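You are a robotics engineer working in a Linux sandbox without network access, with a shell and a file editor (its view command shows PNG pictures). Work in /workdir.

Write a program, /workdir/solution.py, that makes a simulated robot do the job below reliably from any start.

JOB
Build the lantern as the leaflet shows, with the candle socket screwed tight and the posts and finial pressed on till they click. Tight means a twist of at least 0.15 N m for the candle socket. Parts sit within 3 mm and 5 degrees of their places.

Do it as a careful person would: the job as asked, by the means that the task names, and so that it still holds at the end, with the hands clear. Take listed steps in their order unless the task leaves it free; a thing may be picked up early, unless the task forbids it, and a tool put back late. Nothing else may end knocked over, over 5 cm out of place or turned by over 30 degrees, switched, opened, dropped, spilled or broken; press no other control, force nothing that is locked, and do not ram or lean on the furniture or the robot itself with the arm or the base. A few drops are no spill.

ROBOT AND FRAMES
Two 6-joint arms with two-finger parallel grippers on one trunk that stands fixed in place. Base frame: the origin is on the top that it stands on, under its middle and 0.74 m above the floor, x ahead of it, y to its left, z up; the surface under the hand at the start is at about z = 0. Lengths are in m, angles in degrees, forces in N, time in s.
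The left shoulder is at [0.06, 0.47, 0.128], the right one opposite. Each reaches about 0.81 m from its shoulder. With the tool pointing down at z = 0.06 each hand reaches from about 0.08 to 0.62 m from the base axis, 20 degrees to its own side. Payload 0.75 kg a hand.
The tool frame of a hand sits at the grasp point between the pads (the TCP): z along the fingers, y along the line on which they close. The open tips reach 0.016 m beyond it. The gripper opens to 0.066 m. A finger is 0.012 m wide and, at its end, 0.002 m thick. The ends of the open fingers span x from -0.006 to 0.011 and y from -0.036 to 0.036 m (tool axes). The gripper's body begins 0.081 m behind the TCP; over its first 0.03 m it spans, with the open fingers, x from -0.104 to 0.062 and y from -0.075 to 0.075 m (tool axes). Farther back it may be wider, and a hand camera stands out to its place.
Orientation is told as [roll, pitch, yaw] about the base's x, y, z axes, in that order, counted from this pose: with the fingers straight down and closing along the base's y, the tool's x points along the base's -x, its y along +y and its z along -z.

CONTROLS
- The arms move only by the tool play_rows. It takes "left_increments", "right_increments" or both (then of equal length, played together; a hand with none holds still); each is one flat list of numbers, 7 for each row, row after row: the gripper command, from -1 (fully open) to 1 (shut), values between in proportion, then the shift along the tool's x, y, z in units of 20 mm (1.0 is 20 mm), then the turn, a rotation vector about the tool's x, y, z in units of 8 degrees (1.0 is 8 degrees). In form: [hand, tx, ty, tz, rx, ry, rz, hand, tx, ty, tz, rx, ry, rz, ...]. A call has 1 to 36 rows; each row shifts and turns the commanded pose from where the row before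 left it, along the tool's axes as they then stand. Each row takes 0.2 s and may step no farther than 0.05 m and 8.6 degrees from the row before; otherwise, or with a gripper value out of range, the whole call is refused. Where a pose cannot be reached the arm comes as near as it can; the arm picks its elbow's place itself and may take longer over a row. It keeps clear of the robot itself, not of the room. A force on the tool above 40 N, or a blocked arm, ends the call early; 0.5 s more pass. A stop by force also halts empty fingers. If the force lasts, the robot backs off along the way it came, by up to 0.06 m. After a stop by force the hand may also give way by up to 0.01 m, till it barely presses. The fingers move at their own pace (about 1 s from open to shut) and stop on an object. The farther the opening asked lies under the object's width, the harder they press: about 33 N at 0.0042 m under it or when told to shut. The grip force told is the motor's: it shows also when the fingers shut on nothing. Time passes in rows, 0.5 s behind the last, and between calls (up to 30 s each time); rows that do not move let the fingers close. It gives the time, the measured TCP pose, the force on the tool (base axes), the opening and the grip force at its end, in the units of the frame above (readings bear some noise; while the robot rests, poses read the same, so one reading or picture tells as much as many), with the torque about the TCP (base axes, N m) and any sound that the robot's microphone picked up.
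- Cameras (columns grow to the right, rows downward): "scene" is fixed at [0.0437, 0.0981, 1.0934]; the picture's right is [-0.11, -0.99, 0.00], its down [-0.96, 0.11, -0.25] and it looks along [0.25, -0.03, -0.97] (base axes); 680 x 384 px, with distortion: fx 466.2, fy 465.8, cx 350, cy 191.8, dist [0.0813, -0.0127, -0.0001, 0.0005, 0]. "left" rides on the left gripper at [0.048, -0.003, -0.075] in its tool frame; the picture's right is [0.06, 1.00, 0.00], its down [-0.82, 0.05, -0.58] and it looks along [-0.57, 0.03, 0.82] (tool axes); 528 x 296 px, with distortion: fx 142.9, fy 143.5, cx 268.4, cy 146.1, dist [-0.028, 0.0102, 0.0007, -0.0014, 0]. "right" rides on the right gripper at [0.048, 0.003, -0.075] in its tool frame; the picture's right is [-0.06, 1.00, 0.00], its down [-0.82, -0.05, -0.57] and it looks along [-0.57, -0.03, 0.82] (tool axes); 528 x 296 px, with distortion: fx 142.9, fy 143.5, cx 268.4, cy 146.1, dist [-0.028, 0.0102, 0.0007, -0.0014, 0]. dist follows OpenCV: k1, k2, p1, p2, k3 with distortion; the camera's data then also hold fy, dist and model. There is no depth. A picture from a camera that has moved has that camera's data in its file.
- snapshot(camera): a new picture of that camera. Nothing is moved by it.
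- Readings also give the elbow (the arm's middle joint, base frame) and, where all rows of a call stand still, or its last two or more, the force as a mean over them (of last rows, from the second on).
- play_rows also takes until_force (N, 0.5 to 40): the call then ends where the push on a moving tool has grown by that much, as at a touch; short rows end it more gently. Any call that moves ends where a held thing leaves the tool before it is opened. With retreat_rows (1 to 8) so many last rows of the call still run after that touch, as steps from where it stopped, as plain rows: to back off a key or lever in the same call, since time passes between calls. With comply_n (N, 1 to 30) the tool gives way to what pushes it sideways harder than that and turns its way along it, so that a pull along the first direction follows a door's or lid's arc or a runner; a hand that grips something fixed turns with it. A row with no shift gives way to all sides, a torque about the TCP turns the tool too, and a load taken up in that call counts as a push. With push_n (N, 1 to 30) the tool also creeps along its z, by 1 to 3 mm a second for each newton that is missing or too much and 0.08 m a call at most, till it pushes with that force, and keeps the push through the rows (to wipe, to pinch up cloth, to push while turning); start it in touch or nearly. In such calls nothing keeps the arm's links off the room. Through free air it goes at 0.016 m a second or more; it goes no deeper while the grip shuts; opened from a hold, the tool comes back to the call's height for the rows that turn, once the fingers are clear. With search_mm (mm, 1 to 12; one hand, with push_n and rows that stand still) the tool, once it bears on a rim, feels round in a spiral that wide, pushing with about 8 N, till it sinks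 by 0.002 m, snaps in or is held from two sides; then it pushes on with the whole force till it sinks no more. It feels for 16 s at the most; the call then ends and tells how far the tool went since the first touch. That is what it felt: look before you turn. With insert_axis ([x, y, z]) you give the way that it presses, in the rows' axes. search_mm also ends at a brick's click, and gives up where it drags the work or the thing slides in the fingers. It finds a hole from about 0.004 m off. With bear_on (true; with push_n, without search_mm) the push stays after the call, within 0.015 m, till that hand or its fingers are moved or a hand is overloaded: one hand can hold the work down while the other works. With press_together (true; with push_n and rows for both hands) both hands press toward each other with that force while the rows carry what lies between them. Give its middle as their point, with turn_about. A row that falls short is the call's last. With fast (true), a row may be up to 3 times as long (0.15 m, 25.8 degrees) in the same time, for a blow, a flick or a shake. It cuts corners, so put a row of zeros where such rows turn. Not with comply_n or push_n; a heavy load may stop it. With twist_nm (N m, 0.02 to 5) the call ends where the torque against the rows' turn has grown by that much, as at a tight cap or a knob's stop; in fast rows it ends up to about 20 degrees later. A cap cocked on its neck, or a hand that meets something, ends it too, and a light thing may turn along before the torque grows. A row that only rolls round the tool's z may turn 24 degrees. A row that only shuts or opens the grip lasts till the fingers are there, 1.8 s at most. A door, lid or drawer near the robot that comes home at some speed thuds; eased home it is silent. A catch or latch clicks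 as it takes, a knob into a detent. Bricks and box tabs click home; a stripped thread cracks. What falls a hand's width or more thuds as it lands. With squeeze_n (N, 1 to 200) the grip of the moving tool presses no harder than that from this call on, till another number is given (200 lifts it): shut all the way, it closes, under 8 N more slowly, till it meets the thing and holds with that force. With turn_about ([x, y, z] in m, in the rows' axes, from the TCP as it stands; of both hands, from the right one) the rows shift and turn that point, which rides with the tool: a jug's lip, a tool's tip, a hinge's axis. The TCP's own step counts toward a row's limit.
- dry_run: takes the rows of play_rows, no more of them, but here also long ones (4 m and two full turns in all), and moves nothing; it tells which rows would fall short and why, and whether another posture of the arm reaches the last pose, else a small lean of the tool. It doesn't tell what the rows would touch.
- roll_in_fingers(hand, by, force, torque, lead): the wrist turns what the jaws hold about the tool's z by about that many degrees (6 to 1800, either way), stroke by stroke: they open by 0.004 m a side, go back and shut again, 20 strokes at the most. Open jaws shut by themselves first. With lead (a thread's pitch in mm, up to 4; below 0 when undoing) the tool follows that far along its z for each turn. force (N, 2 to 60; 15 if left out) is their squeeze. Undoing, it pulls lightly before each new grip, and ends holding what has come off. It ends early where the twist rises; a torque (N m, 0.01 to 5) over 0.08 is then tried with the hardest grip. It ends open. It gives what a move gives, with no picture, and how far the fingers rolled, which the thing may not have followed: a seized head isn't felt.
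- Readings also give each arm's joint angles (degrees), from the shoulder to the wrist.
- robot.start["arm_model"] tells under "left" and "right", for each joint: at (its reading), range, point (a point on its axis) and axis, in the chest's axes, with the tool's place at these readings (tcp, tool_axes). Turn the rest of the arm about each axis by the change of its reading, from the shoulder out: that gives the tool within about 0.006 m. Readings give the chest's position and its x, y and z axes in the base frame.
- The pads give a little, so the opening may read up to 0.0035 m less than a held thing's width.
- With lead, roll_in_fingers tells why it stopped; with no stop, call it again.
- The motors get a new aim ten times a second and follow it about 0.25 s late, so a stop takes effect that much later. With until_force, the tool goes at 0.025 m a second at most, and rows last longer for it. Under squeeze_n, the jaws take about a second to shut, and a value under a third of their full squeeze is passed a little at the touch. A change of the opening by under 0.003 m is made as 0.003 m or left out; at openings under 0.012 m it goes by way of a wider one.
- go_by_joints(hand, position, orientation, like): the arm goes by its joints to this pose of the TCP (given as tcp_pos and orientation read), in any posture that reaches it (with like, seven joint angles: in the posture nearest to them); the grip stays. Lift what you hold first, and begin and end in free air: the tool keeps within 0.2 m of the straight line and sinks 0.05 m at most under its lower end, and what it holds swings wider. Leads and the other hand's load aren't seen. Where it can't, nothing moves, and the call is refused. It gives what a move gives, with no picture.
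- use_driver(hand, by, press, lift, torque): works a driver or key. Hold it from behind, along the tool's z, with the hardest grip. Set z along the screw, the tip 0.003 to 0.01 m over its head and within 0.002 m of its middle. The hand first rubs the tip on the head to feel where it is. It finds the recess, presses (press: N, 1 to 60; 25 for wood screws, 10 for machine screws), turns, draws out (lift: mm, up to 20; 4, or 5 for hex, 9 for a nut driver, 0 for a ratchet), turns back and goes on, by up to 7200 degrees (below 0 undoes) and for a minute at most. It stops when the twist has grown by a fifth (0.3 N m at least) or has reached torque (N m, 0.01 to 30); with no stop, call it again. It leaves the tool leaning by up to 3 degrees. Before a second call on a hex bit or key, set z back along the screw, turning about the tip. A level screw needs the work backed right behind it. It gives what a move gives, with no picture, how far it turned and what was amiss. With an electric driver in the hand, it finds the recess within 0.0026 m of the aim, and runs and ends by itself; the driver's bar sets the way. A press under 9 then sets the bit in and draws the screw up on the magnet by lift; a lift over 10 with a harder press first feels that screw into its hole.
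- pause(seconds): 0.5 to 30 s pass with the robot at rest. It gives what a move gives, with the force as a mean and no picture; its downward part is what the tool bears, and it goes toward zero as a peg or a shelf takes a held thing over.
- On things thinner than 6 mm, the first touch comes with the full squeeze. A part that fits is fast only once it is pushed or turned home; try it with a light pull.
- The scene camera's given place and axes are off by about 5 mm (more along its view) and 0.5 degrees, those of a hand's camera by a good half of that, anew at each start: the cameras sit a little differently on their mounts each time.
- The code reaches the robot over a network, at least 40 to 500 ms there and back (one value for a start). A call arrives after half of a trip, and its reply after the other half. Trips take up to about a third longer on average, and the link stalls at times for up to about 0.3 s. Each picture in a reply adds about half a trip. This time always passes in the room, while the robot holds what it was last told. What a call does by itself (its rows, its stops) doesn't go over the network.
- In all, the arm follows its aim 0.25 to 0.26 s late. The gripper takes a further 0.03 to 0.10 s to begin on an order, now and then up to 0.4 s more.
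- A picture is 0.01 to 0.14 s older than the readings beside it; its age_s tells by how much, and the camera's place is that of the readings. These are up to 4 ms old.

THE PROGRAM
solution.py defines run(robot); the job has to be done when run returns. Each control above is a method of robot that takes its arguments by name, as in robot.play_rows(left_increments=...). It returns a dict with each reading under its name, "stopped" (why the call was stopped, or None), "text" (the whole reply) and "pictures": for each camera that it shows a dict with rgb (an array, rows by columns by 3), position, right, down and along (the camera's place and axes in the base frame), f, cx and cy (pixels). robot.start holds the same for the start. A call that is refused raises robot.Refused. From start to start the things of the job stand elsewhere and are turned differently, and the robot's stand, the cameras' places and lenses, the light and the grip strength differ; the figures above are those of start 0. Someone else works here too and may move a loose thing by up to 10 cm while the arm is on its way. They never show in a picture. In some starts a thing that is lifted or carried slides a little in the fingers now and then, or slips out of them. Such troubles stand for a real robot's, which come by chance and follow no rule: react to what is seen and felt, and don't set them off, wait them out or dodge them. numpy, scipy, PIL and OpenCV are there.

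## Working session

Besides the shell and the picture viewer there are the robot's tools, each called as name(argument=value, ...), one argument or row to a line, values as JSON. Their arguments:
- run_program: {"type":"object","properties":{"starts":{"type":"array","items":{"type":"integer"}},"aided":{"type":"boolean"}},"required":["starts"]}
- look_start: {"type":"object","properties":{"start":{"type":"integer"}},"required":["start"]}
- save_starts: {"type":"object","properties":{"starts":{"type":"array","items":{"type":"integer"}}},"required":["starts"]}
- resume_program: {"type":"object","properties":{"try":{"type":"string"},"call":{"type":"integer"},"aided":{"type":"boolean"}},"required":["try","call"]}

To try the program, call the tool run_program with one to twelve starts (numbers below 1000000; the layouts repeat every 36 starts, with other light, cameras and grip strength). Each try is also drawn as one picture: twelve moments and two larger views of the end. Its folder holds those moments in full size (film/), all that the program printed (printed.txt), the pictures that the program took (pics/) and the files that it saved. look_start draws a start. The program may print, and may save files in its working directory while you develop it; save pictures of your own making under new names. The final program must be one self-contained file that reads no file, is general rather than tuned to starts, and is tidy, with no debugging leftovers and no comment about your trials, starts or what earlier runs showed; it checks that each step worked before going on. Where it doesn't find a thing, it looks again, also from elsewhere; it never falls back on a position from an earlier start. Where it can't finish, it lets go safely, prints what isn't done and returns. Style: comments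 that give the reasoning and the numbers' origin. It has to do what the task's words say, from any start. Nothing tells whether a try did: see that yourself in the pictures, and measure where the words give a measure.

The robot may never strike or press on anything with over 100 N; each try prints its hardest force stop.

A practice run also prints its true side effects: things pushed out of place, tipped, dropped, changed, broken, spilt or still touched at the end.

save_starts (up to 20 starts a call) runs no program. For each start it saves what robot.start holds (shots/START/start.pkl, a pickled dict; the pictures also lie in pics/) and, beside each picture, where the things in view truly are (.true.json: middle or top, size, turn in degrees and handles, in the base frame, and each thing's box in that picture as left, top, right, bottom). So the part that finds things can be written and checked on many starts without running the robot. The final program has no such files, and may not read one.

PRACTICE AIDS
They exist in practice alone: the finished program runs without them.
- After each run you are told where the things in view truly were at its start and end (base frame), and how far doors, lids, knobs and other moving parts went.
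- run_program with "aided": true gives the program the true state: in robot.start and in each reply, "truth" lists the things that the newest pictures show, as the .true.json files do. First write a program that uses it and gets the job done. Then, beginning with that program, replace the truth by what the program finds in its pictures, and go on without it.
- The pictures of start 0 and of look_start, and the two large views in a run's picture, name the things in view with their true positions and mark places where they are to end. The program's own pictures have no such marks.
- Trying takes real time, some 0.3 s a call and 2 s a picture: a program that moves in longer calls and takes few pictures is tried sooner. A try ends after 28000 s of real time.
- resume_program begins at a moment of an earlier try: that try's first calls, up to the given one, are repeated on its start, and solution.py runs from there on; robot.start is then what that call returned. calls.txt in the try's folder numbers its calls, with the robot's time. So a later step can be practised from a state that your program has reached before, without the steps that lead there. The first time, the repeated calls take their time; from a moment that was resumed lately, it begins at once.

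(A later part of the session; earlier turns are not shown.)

```bash
cd /workdir && cat src/10_kin.py src/20_shapes.py
```

```text
"""Builds the leaflet's lantern with two arms.

The parts are found by laying their outlines over the pictures. One Kalman filter holds the places
of all parts together with the errors of the arms' readings, so every picture also calibrates the
arm that took it. Each part is then taken with a grip that reaches both the part and its place
clear of everything else, lined up by eye, set down by feel, and checked.

Poses are 4 x 4 matrices. Lengths are in m and angles in radians unless a name says otherwise.
"""
import collections
import contextlib
import copy
import functools
import itertools

import cv2
import numpy as np
from scipy.spatial import ConvexHull
from scipy.spatial.transform import Rotation

MM = 0.001
DEG = np.pi / 180
UP = np.array([0.0, 0.0, 1.0])
HANDS = ("left", "right")
OTHER = {"left": "right", "right": "left"}


class Trouble(Exception):
    """A step did not work; the text says what was seen or felt."""


class NoWay(Trouble):
    """An arm cannot get to a pose; nothing has moved."""


class Missing(Trouble):
    """A thing is not where it was thought to be."""

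    def __init__(self, body, text="is not where it was"):
        super().__init__(f"the {body.name} {text}")
        self.body = body


class Lost(Missing):
    """A search of the whole table has not found a thing."""


# ---------------------------------------------------------------------------------- poses

def pose(position=(0, 0, 0), axes=None):
    result = np.eye(4)
    result[:3, 3] = position
    if axes is not None:
        result[:3, :3] = axes
    return result


def turn(axis, angle):
    """Rotation about axis 0, 1 or 2; an array of angles gives a stack of matrices."""
    angle = np.asarray(angle, float)
    i, j = (axis + 1) % 3, (axis + 2) % 3
    result = np.zeros(angle.shape + (3, 3))
    result[..., axis, axis] = 1
    result[..., i, i] = result[..., j, j] = np.cos(angle)
    result[..., j, i] = np.sin(angle)
    result[..., i, j] = -np.sin(angle)
    return result


def spin(vector):
    return Rotation.from_rotvec(vector).as_matrix()


def spin_of(axes):
    return Rotation.from_matrix(axes).as_rotvec()


def inverse(frame):
    return pose(-frame[:3, 3] @ frame[:3, :3], frame[:3, :3].T)


def carry(frame, points):
    return np.asarray(points) @ frame[:3, :3].T + frame[:3, 3]


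def nudged(frame, twist):
    """The frame shifted by twist[:3] and turned about its own origin by twist[3:]."""
    return pose(frame[:3, 3] + twist[:3], spin(twist[3:]) @ frame[:3, :3])


def raised(frames, height):
    result = np.array(frames)
    result[..., 2, 3] += height
    return result


def miss(frame, other):
    """Distance and angle between two poses."""
    return np.linalg.norm(frame[:3, 3] - other[:3, 3]), np.linalg.norm(spin_of(frame[:3, :3].T @ other[:3, :3]))


def lever(offset):
    """Turns the twist of a frame into that of a point fixed to it at this offset."""
    result = np.eye(6)
    result[:3, 3:] = np.cross(offset, np.eye(3))
    return result


def both(axes):
    return np.kron(np.eye(2), axes)


def unit(vector):
    return vector / (np.linalg.norm(vector, axis=-1, keepdims=True) + 1e-12)


def heading(vector):
    return np.arctan2(vector[1], vector[0])


def doubt(shift, tilt=0.0, yaw=0.0, rise=None):
    """A pose's uncertainty from mm across and up, and degrees of tilt and yaw."""
    return np.array([shift * MM] * 2 + [(shift if rise is None else rise) * MM] + [tilt * DEG] * 2 + [yaw * DEG])


def grid(area, step):
    """Points on the table at the middles of cells, about a step wide, that fill an area."""
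    counts = np.ceil((area[1] - area[0]) / step - 1e-6).astype(int)
    cells = (np.array(list(np.ndindex(*counts))) + 0.5) / counts
    return np.pad(area[0] + cells * (area[1] - area[0]), ((0, 0), (0, 1)))


# ---------------------------------------------------------------------------------- the arms

# The tool's axes at orientation [0, 0, 0]: fingers down, hand camera on the robot's side.
FINGERS_DOWN = np.diag([-1.0, 1.0, -1.0])
# Link lengths and joint ranges as robot.start["arm_model"] gives them; its third joint is fixed
# and left out. The two arms count their first, fourth and last joint in opposite senses.
SHOULDER = {"left": np.array([0.06, 0.47, 0.128]), "right": np.array([0.06, -0.47, 0.128])}
SENSE = {"left": -1.0, "right": 1.0}
UPPER_ARM = np.array([0.0596, 0.0, 0.300])
FOREARM, WRIST_TO_TCP = 0.300, 0.1997
# The ranges are narrowed by a few degrees, the size of the readings' error. A straight elbow
# (11 degrees) and a straight wrist (0) are kept away from, as rows cannot steer through them.
JOINT_LOW = np.array([-150, -95, 26, -165, 14, -170]) * DEG
JOINT_HIGH = np.array([150, 66, 168, 165, 121, 170]) * DEG


def links(hand, joints):
    """Poses of the upper arm, the forearm and the tool, for one row of joints or many."""
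    q = np.moveaxis(np.asarray(joints), -1, 0)
    sense = SENSE[hand]
    upper = turn(2, sense * q[0]) @ turn(1, q[1])
    fore = upper @ turn(1, q[2])
    tool = fore @ turn(2, sense * q[3]) @ turn(1, q[4]) @ turn(2, sense * q[5])
    elbow = SHOULDER[hand] + upper @ UPPER_ARM
    tcp = elbow + FOREARM * fore[..., 2] + WRIST_TO_TCP * tool[..., 2]
    frames = np.zeros((3,) + q.shape[1:] + (4, 4))
    frames[..., 3, 3] = 1
    for frame, axes, at in zip(frames, (upper, fore, tool), (SHOULDER[hand], elbow, tcp)):
        frame[..., :3, :3], frame[..., :3, 3] = axes, at
    return frames


def forward(hand, joints):
    return links(hand, joints)[2]


def jacobian(hand, joints):
    frames = forward(hand, joints + np.vstack([np.zeros(6), 1e-6 * np.eye(6)]))
    return np.hstack([frames[1:, :3, 3] - frames[0, :3, 3],
                      spin_of(frames[1:, :3, :3] @ frames[0, :3, :3].T)]).T / 1e-6


def solve(hand, tool):
    """Joints for one tool pose or many, elbow up and wrist bent down; ranges are not checked."""
    x, y, z = np.moveaxis(tool[..., :3, 3] - WRIST_TO_TCP * tool[..., :3, 2] - SHOULDER[hand], -1, 0)
    upper, kink = np.linalg.norm(UPPER_ARM), np.arctan2(UPPER_ARM[0], UPPER_ARM[2])
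    bend = np.arccos(np.clip((x * x + y * y + z * z - upper**2 - FOREARM**2) / (2 * upper * FOREARM), -1, 1))
    lean = np.arctan2(np.hypot(x, y), z) - np.arctan2(FOREARM * np.sin(bend), upper + FOREARM * np.cos(bend))
    rest = turn(1, -lean - bend) @ turn(2, -np.arctan2(y, x)) @ tool[..., :3, :3]
    sense = SENSE[hand]
    return np.stack([sense * np.arctan2(y, x), lean - kink, bend + kink,
                     sense * np.arctan2(rest[..., 1, 2], rest[..., 0, 2]), np.arccos(np.clip(rest[..., 2, 2], -1, 1)),
                     sense * np.arctan2(rest[..., 2, 1], -rest[..., 2, 0])], axis=-1)


def joint_room(joints):
    """How far the joint nearest to the end of its range is from it; below 0 is out of reach. So is a
    wrist within 6 cm of the first joint's axis, where rows cannot steer that joint."""
    lean, bend = joints[..., 1], joints[..., 2]
    out = UPPER_ARM[0] * np.cos(lean) + UPPER_ARM[2] * np.sin(lean) + FOREARM * np.sin(lean + bend)
    return np.minimum(np.minimum(joints - JOINT_LOW, JOINT_HIGH - joints).min(axis=-1), (out - 0.06) / FOREARM)


def tool_axes(towards, lean):
    """Fingers leaning from straight down towards a heading. They close square to that heading,
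    and the hand camera is on the side that they lean away from (for a lean below 0, on top)."""
    return turn(2, towards) @ turn(1, -lean) @ FINGERS_DOWN


# ---------------------------------------------------------------------------------- shapes

class Shape:
    """Convex pieces, each of one material. Sizes are given in mm."""

    def __init__(self, creases=False):
        self.creases = creases      # whether edges within one material show well enough to use
        self.planes, self.materials, self.corners, self.radius = [], [], np.zeros((0, 3)), 0.0
        self.lines, self.rings, self.cones = [], [], []
        self.bulk = []              # (middle, half sizes) of what the arms have to keep clear of
        self.spots = None           # points on and round a plain face, and which of them are on it

    def piece(self, material, corners):
        corners = np.asarray(corners, float) * MM
        planes = ConvexHull(corners).equations
        self.planes.append(planes[np.unique(planes.round(5), axis=0, return_index=True)[1]])
        self.materials.append(MATERIALS.index(material))
        self.corners = np.vstack([self.corners, corners])
        self.radius = np.linalg.norm(self.corners, axis=1).max()
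        return self

    def box(self, material, half, low, high, at=(0, 0), top=None, lid=None):
        """A block, or with the half sizes of its top a stump of a pyramid; lid is its top's own material."""
        signs = np.array([(1, 1), (-1, 1), (-1, -1), (1, -1)])
        foot = np.c_[signs * half + at, [low] * 4]
        head = np.c_[signs * (half if top is None else top) + at, [high] * 4]
        self.lines += list(zip(head * MM, np.roll(head, 1, 0) * MM))
        if high - low > 0.5:        # anything thinner is a mark on a face: a hole or a groove
            self.lines += list(zip(foot * MM, np.roll(foot, 1, 0) * MM)) + list(zip(foot * MM, head * MM))
        if lid:
            self.piece(lid, np.vstack([head - 0.1 * UP, head + 0.05 * UP]))
        return self.piece(material, np.vstack([foot, head]))

    def lathe(self, material, profile, at=(0, 0)):
        """A turned piece from (radius, height) pairs, bottom up."""
        around = np.arange(16) * np.pi / 8
        for (r0, z0), (r1, z1) in zip(profile, profile[1:]):
            if z1 > z0:
                self.piece(material, [(at[0] + r * np.cos(a), at[1] + r * np.sin(a), z)
                                      for r, z in ((r0, z0), (r1, z1)) for a in around])
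            if z1 - z0 > 0.5:
                self.cones.append(np.array([*at, r0, z0, r1, z1]) * MM)
        flat = profile[-1][1] - profile[0][1] <= 0.5
        for r, z in profile[-1 if flat else 0:]:
            ring = np.array([*at, r, z]) * MM
            self.rings = [other for other in self.rings if np.abs(other - ring).max() > 0.2 * MM] + [ring]
        return self

    def bowl(self, material, section):
        """A hollow turned wall from its section: inner foot, inner rim, outer rim, outer foot."""
        for start in np.arange(16) * np.pi / 8:
            self.piece(material, [(1.01 * r * np.cos(a), 1.01 * r * np.sin(a), z)
                                  for r, z in section for a in (start, start + np.pi / 8)])
        self.rings += [np.array([0, 0, r, z]) * MM for r, z in section[2:]]
        self.cones.append(np.array([0, 0, *section[3], *section[2]]) * MM)
        return self

    def fills(self, half, low, high, at=(0, 0)):
        """Room that the shape takes up: a block, or for a single half size a cylinder."""
        self.bulk.append((np.array([*at, (low + high) / 2]) * MM, np.append(half, (high - low) / 2) * MM))
        return self

    def plain(self, low, high):
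        """Spreads points 12 mm apart between two corners, over a face and a little past its edges."""
        spots = np.array(list(itertools.product(*(np.arange(a, b + 1, 12) for a, b in zip(low, high))))) * MM
        within = [(spots @ planes[:, :3].T + planes[:, 3]).max(axis=1) < 0 for planes in self.planes]
        self.spots = spots, np.any(within, axis=0)
        return self

    def padded(self, margin):
        self.bulk = [(middle, half + margin) for middle, half in self.bulk]
        return self

    def outline(self, eye, step):
        """Points about a step apart on all edges as seen from the eye, with their directions and
        the number of the line, or quarter of a ring, that each lies on."""
        lines = list(self.lines)
        for x, y, r0, z0, r1, z1 in self.cones:
            off = eye[:2] - (x, y)
            cosine = (r0 + (r1 - r0) * (eye[2] - z0) / (z1 - z0)) / (np.hypot(*off) + 1e-9)
            if abs(cosine) < 1:
                for a in heading(off) + np.arccos(cosine) * np.array([1, -1]):
                    lines.append([np.array([x + r * np.cos(a), y + r * np.sin(a), z])
                                  for r, z in ((r0, z0), (r1, z1))])
        points, directions, numbers = [], [], []
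        for a, b in lines:
            count = int(np.clip(np.linalg.norm(b - a) / step, 1, 40))
            points.append(a + (np.arange(count)[:, None] + 0.75) / (count + 0.5) * (b - a))
            directions.append(np.tile(unit(b - a), (count, 1)))
            numbers.append(np.full(count, 4 * len(numbers)))
        for x, y, r, z in self.rings:
            count = int(np.clip(2 * np.pi * r / step, 6, 90))
            a = np.arange(count) * 2 * np.pi / count
            points.append(np.c_[x + r * np.cos(a), y + r * np.sin(a), np.full(count, z)])
            directions.append(np.c_[-np.sin(a), np.cos(a), np.zeros(count)])
            numbers.append(4 * len(numbers) + np.arange(count) * 4 // count)
        return np.vstack(points), np.vstack(directions), np.concatenate(numbers)

    def cast(self, eye, rays, shrink=0.0):
        """Distance along each ray to the first piece (infinite for none), and its material."""
        depth, material = np.full(len(rays), np.inf), np.zeros(len(rays), int)
        for planes, kind in zip(self.planes, self.materials):
            height = planes[:, :3] @ eye + planes[:, 3] + shrink
            slope = rays @ planes[:, :3].T
            crossing = -height / np.where(np.abs(slope) < 1e-9, 1e-9, slope)
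            enter = np.where(slope < -1e-9, crossing, 0).max(axis=1)
            leave = np.where(slope < -1e-9, np.inf, crossing).min(axis=1)
            hit = (enter < leave) & (enter < depth)
            depth[hit], material[hit] = enter[hit], kind
        return depth, material


# How each material looks: mean and spread of log green, log red/green and log green/blue, with
# the table's own colour taken off. "robot" is never trusted as a backdrop.
PALETTE = {
    "table": ((0.00, 0.00, 0.00), (0.22, 0.03, 0.07)),
    "mahogany": ((-1.10, 0.47, 0.16), (0.30, 0.12, 0.14)),
    "hole": ((-2.30, 0.40, -0.05), (0.40, 0.22, 0.16)),
    "pine": ((-0.38, 0.22, 0.35), (0.32, 0.07, 0.11)),
    "groove": ((-1.30, 0.32, 0.44), (0.45, 0.11, 0.19)),
    "oak": ((-0.80, 0.31, 0.30), (0.55, 0.08, 0.13)),
    "brass": ((-0.70, 0.31, 0.76), (0.40, 0.09, 0.26)),
    "brass wall": ((-0.95, 0.36, 0.62), (0.55, 0.12, 0.33)),      # mirrors what is round it
    "tin": ((-0.20, 0.02, 0.00), (0.38, 0.06, 0.14)),
    "tin wall": ((-0.55, 0.04, 0.04), (0.35, 0.04, 0.09)),
    "wax": ((-0.02, 0.00, -0.01), (0.25, 0.04, 0.09)),
    "lit wax": ((0.20, -0.01, -0.06), (0.15, 0.04, 0.07)),
    "red": ((-1.50, 1.30, 0.08), (0.42, 0.30, 0.13)),
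    "green": ((-0.60, -0.60, 0.62), (0.36, 0.22, 0.20)),
    "blue": ((-1.08, -0.30, -0.78), (0.28, 0.18, 0.18)),
    "yellow": ((-0.21, 0.17, 1.12), (0.24, 0.07, 0.26)),
    "red glass": ((-1.60, 1.03, 0.07), (0.75, 0.55, 0.16)),
    "green glass": ((-0.80, -0.10, 0.36), (0.50, 0.26, 0.28)),
    "blue glass": ((-1.25, 0.00, -0.48), (0.58, 0.20, 0.35)),
    "yellow glass": ((-0.55, 0.34, 1.09), (0.20, 0.09, 0.48)),
    "shelf": ((-0.70, 0.38, 0.65), (0.45, 0.08, 0.20)),
    "paper": ((0.05, -0.01, -0.14), (0.20, 0.03, 0.05)),
    "finger": ((-1.60, 0.00, -0.10), (0.35, 0.10, 0.15)),
    "print": ((-0.87, 0.15, 0.24), (0.45, 0.25, 0.16)),
    "robot": ((0.00, 0.00, 0.00), (9.00, 9.00, 9.00)),
}
MATERIALS = list(PALETTE)
MEANS, SPREADS = np.array(list(PALETTE.values())).transpose(1, 0, 2)
# In shade the table gets darker and warmer, much like brass or wood; this is a usual measure of it.
SHADE = 0.5 * np.array([-1, 0.16, 0.28])
MOTLEY = ("print", "red glass", "green glass", "blue glass", "yellow glass")

# The parts, measured in the hand cameras' pictures. Each stands upright on its origin, as it does
# in the lantern, except that a post's origin is at its shoulder, over the tenon.
BASE_TOP, POST_OFFSET, CANDLE_LENGTH = 36 * MM, 55 * MM, 57 * MM
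CORNERS = ((1, 1), (-1, 1), (-1, -1), (1, -1))


def base_shape(step=18, top=36, stud=2.9, tip=49.4, half=78, hole=7.6, at=55):
    shape = Shape().box("mahogany", half, step, top).box("print", 84, 0, step - 3).box("mahogany", 84, step - 3, step)
    for x, y in CORNERS:
        shape.box("hole", hole, top, top + 0.05, at=(at * x, at * y))
    return shape.lathe("brass", [(stud, top), (stud, tip), (1.5, 52)]).fills((84, 84), 0, 36).fills(3, 36, 52)


def dish_shape(foot=24.1, rim=27.7, high=11, wall=1.3, floor=1.8, inner=22.9, hole=3.6):
    shape = Shape(creases=True).lathe("tin", [(inner, floor - 0.4), (inner, floor)])
    shape.bowl("tin wall", [(inner, floor), (rim - wall, high), (rim, high), (foot, 0)])
    return shape.lathe("table", [(hole, floor), (hole, floor + 0.05)]).fills(27.5, 0, 12)


def socket_shape(stem=8.9, neck=14.2, shoulder=18.9, cup=14.4, high=38.5, bore=10.7):
    shape = Shape().lathe("brass wall", [(stem, 0), (stem, neck), (cup, shoulder), (cup, high - 0.1)])
    shape.lathe("brass", [(cup, high - 0.1), (cup, high)]).lathe("groove", [(bore, high), (bore, high + 0.05)])
    return shape.fills(14.3, 18, 39).fills(9, 0, 18)


def candle_shape(radius=9.8, high=CANDLE_LENGTH / MM):
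    shape = Shape().lathe("wax", [(radius, 0), (radius, high - 0.1)])
    return shape.lathe("lit wax", [(radius, high - 0.1), (radius, high)]).fills(10, 0, 61)


def post_shape(half=11.5, high=130.1, peg=4.2, tip=141.7, groove=2.6):
    shape = Shape(creases=True).box("pine", half, 0, high).box("pine", 6.5, -14, 0)
    shape.box("groove", (half + 0.05, groove), 0.1, high - 8).box("groove", (groove, half + 0.05), 0.1, high - 8)
    # The grooves run out into funnels, so their ends show no edge.
    shape.lines = [(a, b) for a, b in shape.lines if a[2] != b[2] or a[2] not in (0.1 * MM, (high - 8) * MM)]
    shape.lathe("pine", [(peg, high), (peg, high + 5), (1.5, tip)])
    return shape.fills((11.5, 11.5), 0, 130).fills(5, -14, 141)


def pane_shape(colour, half=47.8, thick=1.95, high=127.8, border=10.8):
    shape = Shape().box(colour + " glass", (half - border, 0.6), border, high - border)
    for side in (1, -1):
        shape.box(colour, (border / 2, thick), 0, high, at=(side * (half - border / 2), 0))
    shape.box(colour, (half - border, thick), 0, border).box(colour, (half - border, thick), high - border, high)
    return shape.fills((48, 2), 0, 128)


def frame_shape(outer=71.8, inner=40.2, high=12.8, hole=5.4):
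    shape = Shape()
    middle, bar = (outer + inner) / 2, (outer - inner) / 2
    for side in (1, -1):
        for half, at in (((outer, bar), (0, side * middle)), ((bar, inner), (side * middle, 0))):
            shape.box("mahogany", half, 0, high, at).fills(half, 0, high, at)
    for x, y in CORNERS:
        shape.lathe("hole", [(hole, high), (hole, high + 0.05)], at=(55 * x, 55 * y))
    return shape


def roof_shape(eaves=66, low=12, ridge=16, high=48, chimney=15.9, cap=67.5, pin=3.7, lip=38):
    shape = Shape(creases=True).box("tin", eaves, low, high, top=ridge).box("tin", lip, 0, low)
    shape.lathe("tin", [(chimney, high), (chimney, cap)]).lathe("brass", [(pin, cap), (pin, 75), (1.2, 79)])
    for half, bottom in ((66, 12), (53, 21), (41, 30), (28, 39)):
        shape.fills((half, half), bottom, bottom + 9)
    return shape.fills((lip, lip), 0, 12).fills(16, 48, 68).fills(4, 68, 79)


def finial_shape(collar=10.7, neck=12, belly=13.8, waist=19.4, upper=10.7, shoulder=29.1, crown=2, high=34):
    profile = [(collar, 0), (collar, neck), (belly, waist), (upper, shoulder), (crown, high)]
    return Shape().lathe("red", profile).fills(14, 0, 34)


def holder_shape(long=108, wide=24.3, step=6, high=24):
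    return Shape().box("oak", (long, 30), 0, step).box("oak", (long, wide), step, high).fills((long, 30), 0, high)


def rack_shape():
    """The tops of the slots' cheeks catch the light, and look as pale as pine."""
    shape = Shape().box("oak", (40, 90), 0, 8)
    for slot, side in itertools.product(PANE_SLOTS, (1, -1)):
        shape.box("oak", (40, 4.3), 8, 34, at=(0, slot / MM + side * 7.4), lid="pine")
    return shape.fills((40, 90), 0, 34)


def shelves_shape(gap=260, wide=421, deep=215, high=115, slab=14):
    """The two shelves at the back of the table; the origin lies midway between their fronts."""
    shape = Shape().fills((20, 900), 0, 900, at=(deep + 30, 0))     # the wall behind them
    for side in (1, -1):
        at = (deep / 2, side * (gap + wide / 2))
        shape.box("shelf", (deep / 2, wide / 2), high - slab, high, at).fills((deep / 2, wide / 2), 0, high, at)
        for y in np.linspace(gap + 7, gap + wide - 7, 4):
            shape.box("shelf", (deep / 2 - 2, 6), 0, high - slab, at=(deep / 2, side * y))
        shape.fills((45, 140), high, high + 85, at=(105, side * (gap + 280)))   # their tins
    return shape.plain((6, -702, high - 1), (deep, 702, high - 1))


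def leaflet_shape(half=210, high=305):
    shape = Shape().box("paper", (1, half), 0, high).fills((30, half), 0, high, at=(28, 0))
    return shape.plain((0, -half - 30, -18), (0, half + 30, high + 24))


# Where the posts stand along their holder's x and the panes along their rack's y.
POST_SLOTS = np.array([-84, -28, 28, 84]) * MM
PANE_SLOTS = np.array([-69, -23, 23, 69]) * MM


def finger_shape(width, tip=16, near=8.3, far=-1.5, root=-28, flare=7.6, slope=25, side=19.8):
    """The two fingers' sharp edges in the tool frame, which show where the hand camera sits."""
    shape = Shape()
    for s in (1, -1):
        def at(x, y, z):
            return np.array([x, s * (width / MM / 2 + y), z])
        a, b, c, d = at(near, 0, tip), at(far, 0, tip), at(root, flare, -55), at(side, slope, -40)
        shape.piece("finger", [a, b, c, d, at(near, 1.5, tip), at(far, 1.5, tip), at(root, slope, -55)])
        shape.lines += [(a * MM, b * MM), (b * MM, (b + 0.85 * (c - b)) * MM),
                        (at(near, 1.5, tip) * MM, (0.4 * at(near, 1.5, tip) + 0.6 * d) * MM)]
    return shape


ARM_GAP = 12 * MM       # extra room round an arm: between two arms the errors of both add up


@functools.lru_cache(None)
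def hand_shape(width):
    """What the hand hides, with a millimetre or two to spare."""
    shape = Shape()
    for s in (1, -1):
        for sections in (((17.5, -5.5, 7, -0.7, 4), (-40, -25, 20, -0.7, 27), (-58, -33, 22, -0.7, 28)),
                         ((-38, -30, 22, 2, 27), (-47, -33, 29.5, 2, 27.5), (-57, -33, 29.5, 2, 27.5),
                          (-80, -33, 20, 2, 28))):
            shape.piece("robot", [(x, s * (width / MM / 2 + y), z) for z, x0, x1, y0, y1 in sections
                                  for x in (x0, x1) for y in (y0, y1)])
    for half, low, high, x in (((28, 80), -98, -74, -6), ((44, 44), -225, -95, 0), ((40, 30), -138, -88, -80)):
        shape.box("robot", half, low, high, at=(x, 0)).fills(half, low, high, at=(x, 0))
    reach = width / MM / 2
    shape.fills((14, reach + 14), -15, 17).fills((30, reach + 27), -75, -15)
    return shape.fills((22, 14), -110, -66, at=(42, 0)).padded(ARM_GAP)


def limb_shapes():
    """Upper arm and forearm, each in its own frame, stout enough to cover their motors."""
    upper, fore = Shape(), Shape()
    for limb, half, low, high, x in ((upper, (35, 55), -30, 320, 0), (upper, (60, 55), 260, 345, 35),
                                     (fore, (35, 55), -30, 90, 0), (fore, (30, 30), 90, 210, 0),
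                                     (fore, (40, 45), 200, 335, 0)):
        limb.box("robot", half, low, high, at=(x, 0)).fills(half, low, high, at=(x, 0))
    return upper.padded(ARM_GAP), fore.padded(ARM_GAP)


def stand_shape():
    """The arms' feet, the pole between them with its head, and the wall on the right at its nearest."""
    shape = Shape().lathe("robot", [(58, 0), (58, 30), (40, 90)]).fills(58, 0, 90)
    shape.piece("robot", [(x + dx, y, z) for x, z in ((0, 60), (-165, 565)) for dx in (-22, 22) for y in (-20, 20)])
    for y in (470, -470):
        shape.lathe("robot", [(105, 0), (105, 15), (70, 15), (60, 130)], at=(60, y))
        # The robot refuses poses that bring a hand nearer to a foot than this.
        shape.box("robot", (60, 45), 0, 50, at=(-60, y)).fills(112, 0, 88, at=(60, y)).fills(64, 0, 155, at=(60, y))
    shape.box("robot", (38, 52), 660, 720, at=(-115, 0)).box("robot", (22, 20), 550, 740, at=(-160, 0))
    for z in range(90, 600, 85):
        shape.fills((38, 22), z, z + 85, at=((18 - z) / 3.06, 0))
    return shape.fills((70, 55), 600, 750, at=(-130, 0)).fills((900, 20), 0, 900, at=(0, -660))
```

```bash
cd /workdir && cat src/30_vision.py | head -330
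```

```text
# ---------------------------------------------------------------------------------- pictures

class Picture:
    def __init__(self, camera, data):
        self.camera = camera
        left, _, right = np.linalg.svd(np.array([data["right"], data["down"], data["along"]]).T)
        self.given = pose(data["position"], left @ right)
        self.focal = np.array([data["f"], data.get("fy", data["f"])])
        self.centre = np.array([data["cx"], data["cy"]])
        self.dist = np.array(data.get("dist", [0] * 5), float)
        self.rgb = np.asarray(data["rgb"], np.float32)
        self.light = (self.rgb / 255) ** 2.2    # a blurred edge is symmetric in light, not in levels
        self.size = np.array(self.rgb.shape[1::-1])
        self.tint = self.tints(0.6)

    def tints(self, blur):
        """The three colour measures of the palette. Their steps across an edge do not depend on the
        light's strength or cast; the 12 keeps the grain of dark pixels from counting as colour."""
        r, g, b = np.moveaxis(np.log(cv2.GaussianBlur(self.rgb, (0, 0), blur) + 12), 2, 0)
        return np.dstack([g, r - g, g - b])

    def pixels(self, points):
        """Where points given in the camera's frame show."""
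        x, y = np.moveaxis(points[..., :2] / np.maximum(points[..., 2:], 1e-3), -1, 0)
        r2 = np.minimum(x * x + y * y, 6)
        k1, k2, p1, p2, k3 = self.dist
        gain = 1 + r2 * (k1 + r2 * (k2 + r2 * k3))
        return np.stack([x * gain + 2 * p1 * x * y + p2 * (r2 + 2 * x * x),
                         y * gain + p1 * (r2 + 2 * y * y) + 2 * p2 * x * y], -1) * self.focal + self.centre

    def rays(self, pixels):
        """Unit directions of pixels, in the camera's frame."""
        matrix = np.array([[self.focal[0], 0, self.centre[0]], [0, self.focal[1], self.centre[1]], [0, 0, 1]])
        flat = cv2.undistortPointsIter(np.asarray(pixels, float).reshape(-1, 1, 2), matrix, self.dist,
                                       None, None, (cv2.TERM_CRITERIA_COUNT, 12, 0)).reshape(-1, 2)
        return unit(np.c_[flat, np.ones(len(flat))])

    def inside(self, pixels, margin=4):
        return ((pixels > margin) & (pixels < self.size - 1 - margin)).all(axis=-1)


def sample(image, pixels, mode=cv2.INTER_LINEAR):
    """Values of an image at a two-dimensional array of pixels."""
    return cv2.remap(image, pixels.astype(np.float32), None, mode, borderMode=cv2.BORDER_REPLICATE)


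def step_tests():
    """For each pair of materials, the weights that turn the colour step between them into 1 and no
    step into 0 (Fisher's discriminant), and whether the two differ enough to tell its sign."""
    step = MEANS[:, None] - MEANS[None]
    covariance = np.eye(3) * (SPREADS[:, None] ** 2 + SPREADS[None] ** 2)[..., None]
    covariance[0] += np.outer(SHADE, SHADE)
    covariance[1:, 0] += np.outer(SHADE, SHADE)
    weights = np.linalg.solve(covariance, step[..., None])[..., 0]
    distinct = (weights * step).sum(axis=2)
    signed = distinct > 1.6**2
    # Shade only darkens, so the candle's top is the brighter even against things of nearly its colour.
    top, alike = MATERIALS.index("lit wax"), [MATERIALS.index("table"), MATERIALS.index("wax")]
    signed[top, alike] = signed[alike, top] = True
    return weights / np.maximum(distinct, 1e-6)[..., None], signed


STEP_WEIGHTS, STEP_SIGNED = step_tests()


def first_hits(scene, eye, rays, shrink=0.0):
    """Distance to and material of what each ray meets first among (shape, pose) pairs."""
    depth, material = np.full(len(rays), np.inf), np.zeros(len(rays), int)
    for shape, frame in scene:
        offset = frame[:3, 3] - eye
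        near = np.flatnonzero(np.linalg.norm(np.cross(rays, offset), axis=1) < shape.radius)
        if len(near):
            d, m = shape.cast(-offset @ frame[:3, :3], rays[near] @ frame[:3, :3], shrink)
            closer = d < depth[near]
            depth[near[closer]], material[near[closer]] = d[closer], m[closer]
    return depth, material


def hidden(scene, eye, points, margin=0.01):
    """The share of some points that lie more than a margin behind something."""
    depth = first_hits(scene, eye, unit(points - eye))[0]
    return np.sum(depth < np.linalg.norm(points - eye, axis=1) - margin) / max(len(points), 1)


class Edges:
    """The edges that a picture should show of some shapes that move as one, with the colour step
    expected at each. The parts are (shape, pose on the frame) pairs; they may hide each other."""
    SIDE = 1.25     # px to either side of an edge at which its colours are read: just past the blur

    def __init__(self, picture, camera, parts, frame, scene, margin=4):
        self.picture = picture
        eye, outlines = camera[:3, 3], []
        scene = scene + [(shape, frame @ local) for shape, local in parts]
        for index, (shape, local) in enumerate(parts):
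            seen_from = carry(inverse(frame @ local), eye)
            step = 2.5 * max(np.linalg.norm(seen_from) - shape.radius / 2, 0.07) / picture.focal[0]
            points, along, lines = shape.outline(seen_from, step)
            outlines.append((carry(local, points), along @ local[:3, :3].T, lines * len(parts) + index))
        self.local, self.along, self.line = map(np.concatenate, zip(*outlines))
        self.project(camera, frame)
        self.keep(picture.inside(self.pixel, margin) & (self.seen[:, 2] > 0.015) & (self.stretch > 0.25))
        if len(self):
            rays = carry(frame, self.local) - eye
            self.keep(first_hits(scene, eye, unit(rays), 0.3 * MM)[0] > np.linalg.norm(rays, axis=1))
        self.signed, self.weights = np.zeros(len(self), bool), np.zeros((len(self), 3))
        self.crease, self.between = self.signed, np.zeros((len(self), 2), int)
        if len(self):
            sides = np.vstack([self.pixel + self.SIDE * self.normal, self.pixel - self.SIDE * self.normal])
            a, b = first_hits(scene, eye, picture.rays(sides) @ camera[:3, :3].T)[1].reshape(2, -1)
            self.signed, self.weights, self.crease = STEP_SIGNED[a, b], STEP_WEIGHTS[a, b], a == b
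            self.between = np.c_[a, b]
            usable = np.zeros(len(self), bool)
            for index, (shape, _) in enumerate(parts):
                vague = [MATERIALS.index("robot")] + [kind for kind in shape.materials if MATERIALS[kind] in MOTLEY]
                usable |= ((self.line % len(parts) == index) & np.isin(self.between, shape.materials).any(axis=1)
                           & ~np.isin(self.between, vague).any(axis=1) & (shape.creases | ~self.crease))
            self.keep(usable)

    def __len__(self):
        return len(self.local)

    def keep(self, which):
        for name, value in list(vars(self).items()):
            if isinstance(value, np.ndarray):
                setattr(self, name, value[which])

    def worth(self):
        """What each point counts. Those on one line err alike, so a line counts as six at most."""
        return np.minimum(6 / np.bincount(self.line)[self.line], 1)

    def project(self, camera, frame):
        """Pixels and normals of the edges, and how the pixels move with a twist of the shape."""
        relative = inverse(camera) @ frame
        self.seen = carry(relative, self.local)
        self.pixel = self.picture.pixels(self.seen)
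        slope = np.stack([self.picture.pixels(self.seen + 1e-5 * axis) - self.pixel
                          for axis in camera[:3, :3]], axis=2) / 1e-5
        arm = self.local @ frame[:3, :3].T
        self.motion = np.concatenate([slope, np.cross(arm[:, None], slope)], axis=2)
        tangent = np.einsum("nij,nj->ni", slope, self.along @ frame[:3, :3].T)
        self.stretch = np.linalg.norm(tangent, axis=1) * self.seen[:, 2] / self.picture.focal[0]
        self.normal = unit(tangent)[:, ::-1] * (-1, 1)

    def response(self, tint, pixels, side):
        """How much of the expected step shows (1 is all) for rows of trial pixels, one per edge."""
        step = sample(tint, pixels + side * self.normal) - sample(tint, pixels - side * self.normal)
        # Where the sign is unknown, a step of a fifth in brightness or a tenth in hue counts in full.
        plain = np.linalg.norm(step * (5, 10, 8), axis=2)
        return np.where(self.signed, (step * self.weights).sum(axis=2), plain)

    def score(self, tint, pixels, side):
        full = np.where(self.signed, 1.0, np.where(self.crease, 0.3, 0.7)) * self.worth()
        return np.clip(self.response(tint, pixels, side), -0.3, 1) @ full / full.sum()

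    def likeness(self, tint, covered, pixels, side):
        """A score for a search far and wide, for which both sides of an edge must also have their
        materials' colours. The tint is taken against the table's; covered pixels count as a miss."""
        merit = np.clip(self.response(tint, pixels, side), 0, 1)
        for sign, material in zip((1, -1), self.between.T):
            # The blur mixes about a quarter of the other side in.
            spread = np.hypot(SPREADS[material], 0.25 * (MEANS[self.between[:, 0]] - MEANS[self.between[:, 1]]))
            off = (sample(tint, pixels + sign * side * self.normal) - MEANS[material]) / spread
            shade = SHADE / spread * (material == 0)[:, None]
            explained = np.maximum((off * shade).sum(axis=2), 0) ** 2 / (1 + np.square(shade).sum(axis=1))
            merit *= np.clip(1.5 - (np.square(off).sum(axis=2) - explained) / 10, 0, 1)
        counts = np.where(self.crease, 0.3, 1)
        return (merit * (sample(covered, pixels, cv2.INTER_NEAREST) == 0)) @ counts / counts.sum()

    def measure(self, reach):
        """Offset in px of each edge along its normal, to a fraction of a pixel, and the trust in it."""
        offsets = np.arange(-reach - 0.75, reach + 0.76, 0.25)
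        line = self.pixel + offsets[:, None, None] * self.normal
        across = 0.7 * self.normal[:, ::-1] * (1, -1)
        light = sum(sample(self.picture.light, line + k * across, cv2.INTER_CUBIC) for k in (-1, 0, 1)) / 3
        slope = np.linalg.norm(light[4:] - light[:-4], axis=2)
        levels = 255 * np.maximum(light, 0) ** (1 / 2.2)
        contrast = np.linalg.norm(levels[5:-1] - levels[1:-5], axis=2)
        peak = (slope[1:-1] >= slope[:-2]) & (slope[1:-1] > slope[2:])
        offsets = offsets[3:-3]
        trust = np.clip(self.response(self.picture.tint, line[3:-3], self.SIDE) / 0.6, 0, 1) * peak
        trust *= np.clip(contrast / 8, 0, 1)        # the grain alone makes slopes of 2 to 4 levels
        best = (trust * np.sqrt(contrast) * np.exp(-(offsets[:, None] / reach) ** 2)).argmax(axis=0)
        each = np.arange(len(self))
        before, top, after = (slope[best + k, each] for k in range(3))
        fine = 0.125 * (before - after) / np.minimum(before - 2 * top + after, -1e-9)
        return offsets[best] + np.clip(fine, -0.2, 0.2), trust[best, each]


# ---------------------------------------------------------------------------------- what is where

# Between flat pads a part can slide along them and swivel, but hardly anything else.
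SLIDING = np.array([1 * MM, 0.1 * MM, 1 * MM, 0.1 * DEG, 1.0 * DEG, 0.1 * DEG])
MATCH = 0.55        # the share of its edges that must match for a thing to count as seen


def seen(share):
    return share is not None and share >= MATCH


class Body:
    """A thing with a pose relative to its parent: the table (None), a hand, or another body."""

    def __init__(self, name, shape, block, rests, falls=(), turned=False, slender=False, wobble=0.15, rough=0):
        self.name, self.shape, self.block = name, shape, block
        self.rests = rests      # the poses in which it can lie, each with the turn after which it repeats
        self.falls = falls      # more of them, in which only a fall leaves it
        self.turned = turned    # whether it is round where it is gripped
        self.slender = slender  # whether the hand that holds it sees it end-on
        self.wobble = wobble    # how far, in degrees, it can rock between the pads
        self.rough = rough      # how far, in mm, it may differ from its shape with all that is on it
        self.parent, self.local = None, None        # no pose until it is found
        self.haze = Shape()     # the room to keep out of until then
        self.fast = False       # whether it has become one with its parent

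    @property
    def known(self):
        return self.local is not None and (not isinstance(self.parent, Body) or self.parent.known)

    @property
    def large(self):
        return self.shape.radius > 0.07 and not self.slender

    @property
    def flat(self):
        return self.slender and np.ptp(self.shape.corners, axis=0).min() < 5 * MM

    @property
    def root(self):
        return self.parent.root if isinstance(self.parent, Body) else self

    @property
    def give(self):
        """The ways in which it can move unseen, each by about a millimetre."""
        if self.parent in HANDS:
            return SLIDING + self.wobble * DEG * np.array([0, 0, 0, 1, 0, 1])
        if self.slender and self.parent and not self.parent.rough:
            return doubt(0.3, 0.1, 0.2, 1)      # in the lantern's grooves
        return doubt(1, 1, 1) if self.parent else doubt(1, 0, 0.1 / self.shape.radius, 0)


class World:
    """A Kalman filter over the poses of the things and the errors of arms and cameras."""
    # Joint offsets that turn the hand by the told 2 to 6 degrees; the wrist's are the largest.
    OFFSET = np.array([1.0, 0.8, 0.8, 2.2, 1.5, 2.2]) * DEG
    # Each arm as a whole also stands a few millimetres off its told place.
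    FOOT = np.array([4 * MM, 3 * MM, 2 * MM, 0.25 * DEG, 0.25 * DEG, 0.05 * DEG])
    # What fixed offsets do not explain (sag and play); it is forgotten as the arm moves on.
    PLAY = np.array([0.7 * MM] * 3 + [0.2 * DEG] * 3)
    MOUNT = np.array([3 * MM] * 3 + [0.3 * DEG] * 3)
    SCENE = np.array([5 * MM, 5 * MM, 10 * MM] + [0.5 * DEG] * 3)

    def __init__(self, start):
        self.state, self.spread = np.zeros(0), np.zeros((0, 0))
        self.bodies = {}
        self.random = np.random.default_rng(0)
        self.offset, self.foot, self.play, self.mount, self.seat, self.joints, self.width = ({} for _ in range(7))
        for hand in HANDS:
            self.offset[hand], self.foot[hand] = self.grow(self.OFFSET), self.grow(self.FOOT)
            self.play[hand], self.mount[hand] = self.grow(self.PLAY), self.grow(self.MOUNT)
            self.seat[hand] = inverse(read_pose(start, hand)) @ Picture(hand, start["pictures"][hand]).given
            self.joints[hand] = solve(hand, read_pose(start, hand))
            self.width[hand] = start[hand + "_width"]
        self.mount["scene"], self.slack = self.grow(self.SCENE), self.grow(np.zeros(6))
        self.seat["scene"] = Picture("scene", start["pictures"]["scene"]).given
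        self.stand, self.limbs = stand_shape(), limb_shapes()
        self.barred = {hand: [] for hand in HANDS}      # joints to which an arm would not go

    def grow(self, sigma):
        count = len(self.state)
        self.state, self.spread = np.pad(self.state, (0, 6)), np.pad(self.spread, (0, 6))
        self.spread[count:, count:] = np.diag(np.square(sigma))
        return slice(count, count + 6)

    def add(self, name, shape, *rests, **traits):
        self.bodies[name] = Body(name, shape, self.grow(np.zeros(6)), rests, **traits)
        return self.bodies[name]

    def save(self):
        return self.state.copy(), self.spread.copy(), [(body, body.parent, body.local) for body in self.bodies.values()]

    def restore(self, saved):
        self.state, self.spread = saved[0].copy(), saved[1].copy()
        for body, parent, local in saved[2]:
            body.parent, body.local = parent, local

    def put(self, body, local, sigma, parent=None):
        """Starts a body's pose afresh."""
        body.local, body.parent = local, parent
        self.spread[body.block], self.spread[:, body.block] = 0, 0
        self.loosen(body, sigma)

    def spot(self, body, frame, sigma, camera):
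        """Starts a body's pose afresh, on the table where a camera shows it. If that camera is off,
        the body is off with it."""
        self.put(body, frame, sigma)
        camera = self.camera(camera)
        slopes, ray = self.relative((frame, 0), camera)[:3], frame[:3, 3] - camera[0][:3, 3]
        change = np.eye(len(self.state))
        change[body.block][:3] -= slopes - np.outer(ray / ray[2], slopes[2])
        self.spread = change @ self.spread @ change.T

    def loosen(self, body, sigma):
        """Allows for a shift and a turn, in the parent's axes; what a hand holds turns about the grip."""
        root = (lever(body.local[:3, 3]) if body.parent in HANDS else np.eye(6)) * sigma
        self.spread[body.block, body.block] += root @ root.T

    def read_joints(self, hand, joints):
        kept = np.exp(-np.abs(joints - self.joints[hand]).sum() / (40 * DEG))
        self.joints[hand], block = joints, self.play[hand]
        self.state[block] *= kept
        self.spread[block] *= kept
        self.spread[:, block] *= kept
        self.spread[block, block] += np.diag(self.PLAY**2) * (1 - kept**2)

    def footing(self, hand):
        return nudged(pose(SHOULDER[hand]), self.state[self.foot[hand]]) @ pose(-SHOULDER[hand])

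    def locate(self, thing):
        """True pose of a body, a hand's tool or the table, and how it twists with the state."""
        slopes = np.zeros((6, len(self.state)))
        if thing is None:
            return np.eye(4), slopes
        if thing in HANDS:
            joints = self.joints[thing] + self.state[self.offset[thing]]
            tool = self.footing(thing) @ forward(thing, joints)
            slopes[:, self.offset[thing]], slopes[:, self.play[thing]] = jacobian(thing, joints), np.eye(6)
            slopes[:, self.foot[thing]] = lever(tool[:3, 3] - SHOULDER[thing])
            return nudged(tool, self.state[self.play[thing]]), slopes
        return self.riding(thing.parent, thing.local, thing.block)
```

```bash
cd /workdir && cat src/30_vision.py | tail -n +331
```

```text
    def riding(self, parent, local, block):
        carrier, slopes = self.locate(parent)
        frame = carrier @ local
        slopes = lever(frame[:3, 3] - carrier[:3, 3]) @ slopes
        slopes[:, block] += both(carrier[:3, :3])
        return frame, slopes

    def camera(self, name):
        block = self.mount[name]
        return self.riding(name if name in HANDS else None, nudged(self.seat[name], self.state[block]), block)

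    def pose(self, thing):
        return self.locate(thing)[0]

    def relative(self, thing, other):
        """Slopes of one (pose, slopes) pair's twist against another's, in the base frame's axes."""
        return thing[1] - lever(thing[0][:3, 3] - other[0][:3, 3]) @ other[1]

    def clasp(self, body, hand, grip):
        """Gives a body to the hand that has shut on it. The pads centre it and square it to
        themselves, to within its wobble; along them it stays where it was seen to be."""
        before, meant = inverse(self.pose(hand)) @ self.pose(body), inverse(grip)
        rolled = np.zeros(6)
        if body.turned:
            meant = meant @ pose(axes=turn(2, spin_of(meant[:3, :3].T @ before[:3, :3])[2]))
            rolled[3:] = meant[:3, 2] * 1.5 * DEG
        off = before @ inverse(meant)
        self.put(body, pose(off[:3, 3] * (1, 0, 1), turn(1, spin_of(off[:3, :3])[1])) @ meant, np.zeros(6), hand)
        self.loosen(body, body.give)
        rolled = lever(body.local[:3, 3]) @ rolled
        self.spread[body.block, body.block] += np.outer(rolled, rolled)

    def correct(self, change):
        self.state += change
        for body in self.bodies.values():
            if body.local is not None:
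                body.local = nudged(body.local, change[body.block])

    def joints_for(self, hand, tool):
        """The joint readings at which the tool truly has this pose."""
        play, tool = self.state[self.play[hand]], np.array(tool)
        tool[..., :3, :3] = spin(-play[3:]) @ tool[..., :3, :3]
        tool[..., :3, 3] -= play[:3]
        return solve(hand, inverse(self.footing(hand)) @ tool) - self.state[self.offset[hand]]

    def bars(self, hand, joints):
        """Which of some rows of joints lie near those to which the arm would not go."""
        apart = np.abs(joints[..., None, :] - np.reshape(self.barred[hand], (-1, 6))).max(axis=-1)
        return (apart < 12 * DEG).any(axis=-1)

    def links(self, hand, joints):
        return self.footing(hand) @ links(hand, joints + self.state[self.offset[hand]])

    def arm(self, hand, joints):
        """An arm's parts as (shape, pose) pairs."""
        return list(zip((*self.limbs, hand_shape(round(self.width[hand], 3))), self.links(hand, joints)))

    def load(self, hand):
        return next((body for body in self.bodies.values() if body.parent == hand and body.local is not None), None)

    def lost(self):
        return [body for body in self.bodies.values() if not body.known]

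    def family(self, body, local=np.eye(4)):
        """A body and all that rides on it, each with its pose on that body."""
        children = [child for child in self.bodies.values() if child.parent is body and child.local is not None]
        return [(body, local)] + [member for child in children for member in self.family(child, local @ child.local)]

    def scene(self, arms=HANDS, without=()):
        """All that can hide or hinder something, as (shape, pose) pairs."""
        things = [(body.shape, self.pose(body)) if body.known else (body.haze, np.eye(4))
                  for body in self.bodies.values() if body not in without]
        for hand in arms:
            things += self.arm(hand, self.joints[hand])
        return things + [(self.stand, np.eye(4))]

    def search(self, edges, covariance):
        """The twist within the uncertainty at which the edges match best. Wide steps on a blurred
        picture come first, then ever finer ones round the best trials."""
        values, vectors = np.linalg.eigh(covariance)
        root = vectors * np.sqrt(np.maximum(values, 0))
        motion = edges.motion @ root
        wander = np.sqrt(np.square(motion).sum(axis=(1, 2)).mean())
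        if wander < 0.7:
            return np.zeros(6)
        best, scale = np.zeros((1, 6)), 1.3
        while True:
            count = int(np.clip(60 * wander**2, 300, 5000)) if len(best) == 1 else 500
            trials = best[np.arange(count) % len(best)] + scale * self.random.normal(size=(count, 6))
            trials = np.vstack([best, trials])
            coarse = scale * wander > 3
            tint = edges.picture.tints(1.2) if coarse else edges.picture.tint
            pixels = edges.pixel + np.einsum("nij,tj->tni", motion, trials)
            merit = edges.score(tint, pixels, 2.0 if coarse else edges.SIDE) - 0.008 * np.square(trials).sum(axis=1)
            best = trials[np.argsort(-merit)[:10]]
            scale *= 0.5
            if scale * wander < 0.3:
                return root @ best[0]

    def slacken(self, body, camera, rough):
        """Allows for what one view gets wrong. A camera that sees its own hand's load end-on errs by
        most of a millimetre on how that has slid, and by half a degree on how it has swivelled."""
        root = np.diag(rough * doubt(1, 0.3, 0.5))
        if body.parent == camera and body.slender:
            root = both(self.pose(camera)[:3, :3]) @ lever(body.local[:3, 3]) * SLIDING * np.repeat((0.8, 0.4), 3)
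        self.state[self.slack], self.spread[self.slack], self.spread[:, self.slack] = 0, 0, 0
        self.spread[self.slack, self.slack] = root @ root.T

    def observe(self, picture, body, whole=False, least=MATCH, arms=HANDS):
        """Fits a body's edges to a picture and, if they match, lets the filter learn from it. What
        is fast on it counts too, and with whole also what stands loose on it. Returns the share of
        edges that matched, or None if too little of the body is in view."""
        def view():
            camera, own = self.camera(picture.camera), self.locate(body)
            slopes = self.relative(own, camera)
            slopes[:, self.slack] = np.eye(6)
            return camera[0], nudged(own[0], self.state[self.slack]), slopes

        def visible(camera, frame):
            return Edges(picture, camera, [(member.shape, local) for member, local in parts], frame,
                         self.scene(arms, [member for member, _ in parts]))

        rough = max(body.rough, whole)
        parts = [(member, local) for member, local in self.family(body) if member is body or member.fast or rough]
        self.slacken(body, picture.camera, rough)
        camera, frame, slopes = view()
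        edges = visible(camera, frame)
        if np.sum(~edges.crease) < 10:
            return None
        saved = self.save()
        covariance = slopes @ self.spread @ slopes.T + 1e-13 * np.eye(6)
        edges.keep(self.random.permutation(len(edges))[:150])
        total = self.spread @ slopes.T @ np.linalg.solve(covariance, self.search(edges, covariance))
        self.correct(total)
        camera, frame, slopes = view()
        edges = visible(camera, frame)
        share = 0.0
        for reach in (2.5, 2.0, 1.5, 1.5) if np.sum(~edges.crease) >= 10 else ():
            offset, trust = edges.measure(reach)
            rows = np.einsum("ni,nij->nj", edges.normal, edges.motion)
            covariance = slopes @ self.spread @ slopes.T + 1e-13 * np.eye(6)
            # An edge point is good to 0.3 px and the shapes to 0.15 mm; 40 points count at most.
            trust = trust * np.where(edges.crease, 0.4, 1)
            worth = trust * edges.worth()
            variance = 0.3**2 + (0.15 * MM * picture.focal[0] / edges.seen[:, 2]) ** 2
            weight = worth / variance / max(1, worth.sum() / 40)
            twist = np.zeros(6)
            for _ in range(4):
                robust = weight / (1 + ((offset - rows @ twist) / (0.25 * reach)) ** 2)
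                information = rows.T @ (robust[:, None] * rows)
                pull = np.linalg.solve(np.eye(6) + information @ covariance,
                                       rows.T @ (robust * (offset + rows @ slopes @ total)))
                twist = covariance @ pull - slopes @ total
            change = self.spread @ slopes.T @ pull - total
            total = total + change
            self.correct(change)
            matched = (np.abs(offset - rows @ twist) < 0.8) & (trust > 0.35)
            share = np.average(matched, weights=edges.worth() * ~edges.crease)
            camera, frame, slopes = view()
            edges.project(camera, frame)
        # A fit over 6 sigma from what was known is taken for a false match.
        if share < least or pull @ covariance @ pull > 36:
            self.restore(saved)
            return min(share, 0.99 * least)
        gain = self.spread @ slopes.T
        self.spread = self.spread - gain @ np.linalg.solve(np.eye(6) + information @ covariance, information) @ gain.T
        self.spread = (self.spread + self.spread.T) / 2
        return share

    def track(self, pictures, body, whole=False):
        """Observes a body that may have jumped; what is held may also have slid or swivelled a long way.
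        A wider search finds false matches more easily, so it only counts where it is clearly the
        better in all the pictures together. Returns the best share among them."""
        before = self.save()
        views = [(picture, self.observe(picture, body, whole)) for picture in pictures]
        pictures, shares = ([view[k] for view in views if view[1] is not None] for k in (0, 1))
        best, bar, leaps = self.save(), sum(shares) + 0.17, [(4, 0, 0.8)]
        if body.parent in HANDS:
            leaps += [(9, 0, 0.8)] + [(4, side * angle, 0.6) for angle in (10, 19, 28, 37) for side in (1, -1)]
        for (jump, swivel, good), order in itertools.product(leaps, [pictures, pictures[::-1]][:len(pictures)]):
            if min(shares) < good:
                self.restore(before)
                body.local = pose(axes=turn(1, swivel * DEG)) @ body.local
                self.loosen(body, jump * body.give)
                wider = [self.observe(picture, body, whole) or 0 for picture in order]
                if sum(wider) > bar and max(wider) > 0.65:
                    best, bar, shares = self.save(), sum(wider), wider
        self.restore(best)
        return max(shares, default=None)


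def read_pose(reply, hand):
    axes = Rotation.from_euler("xyz", reply[hand + "_orientation"], degrees=True).as_matrix()
    return pose(reply[hand + "_tcp_pos"], axes @ FINGERS_DOWN)
```

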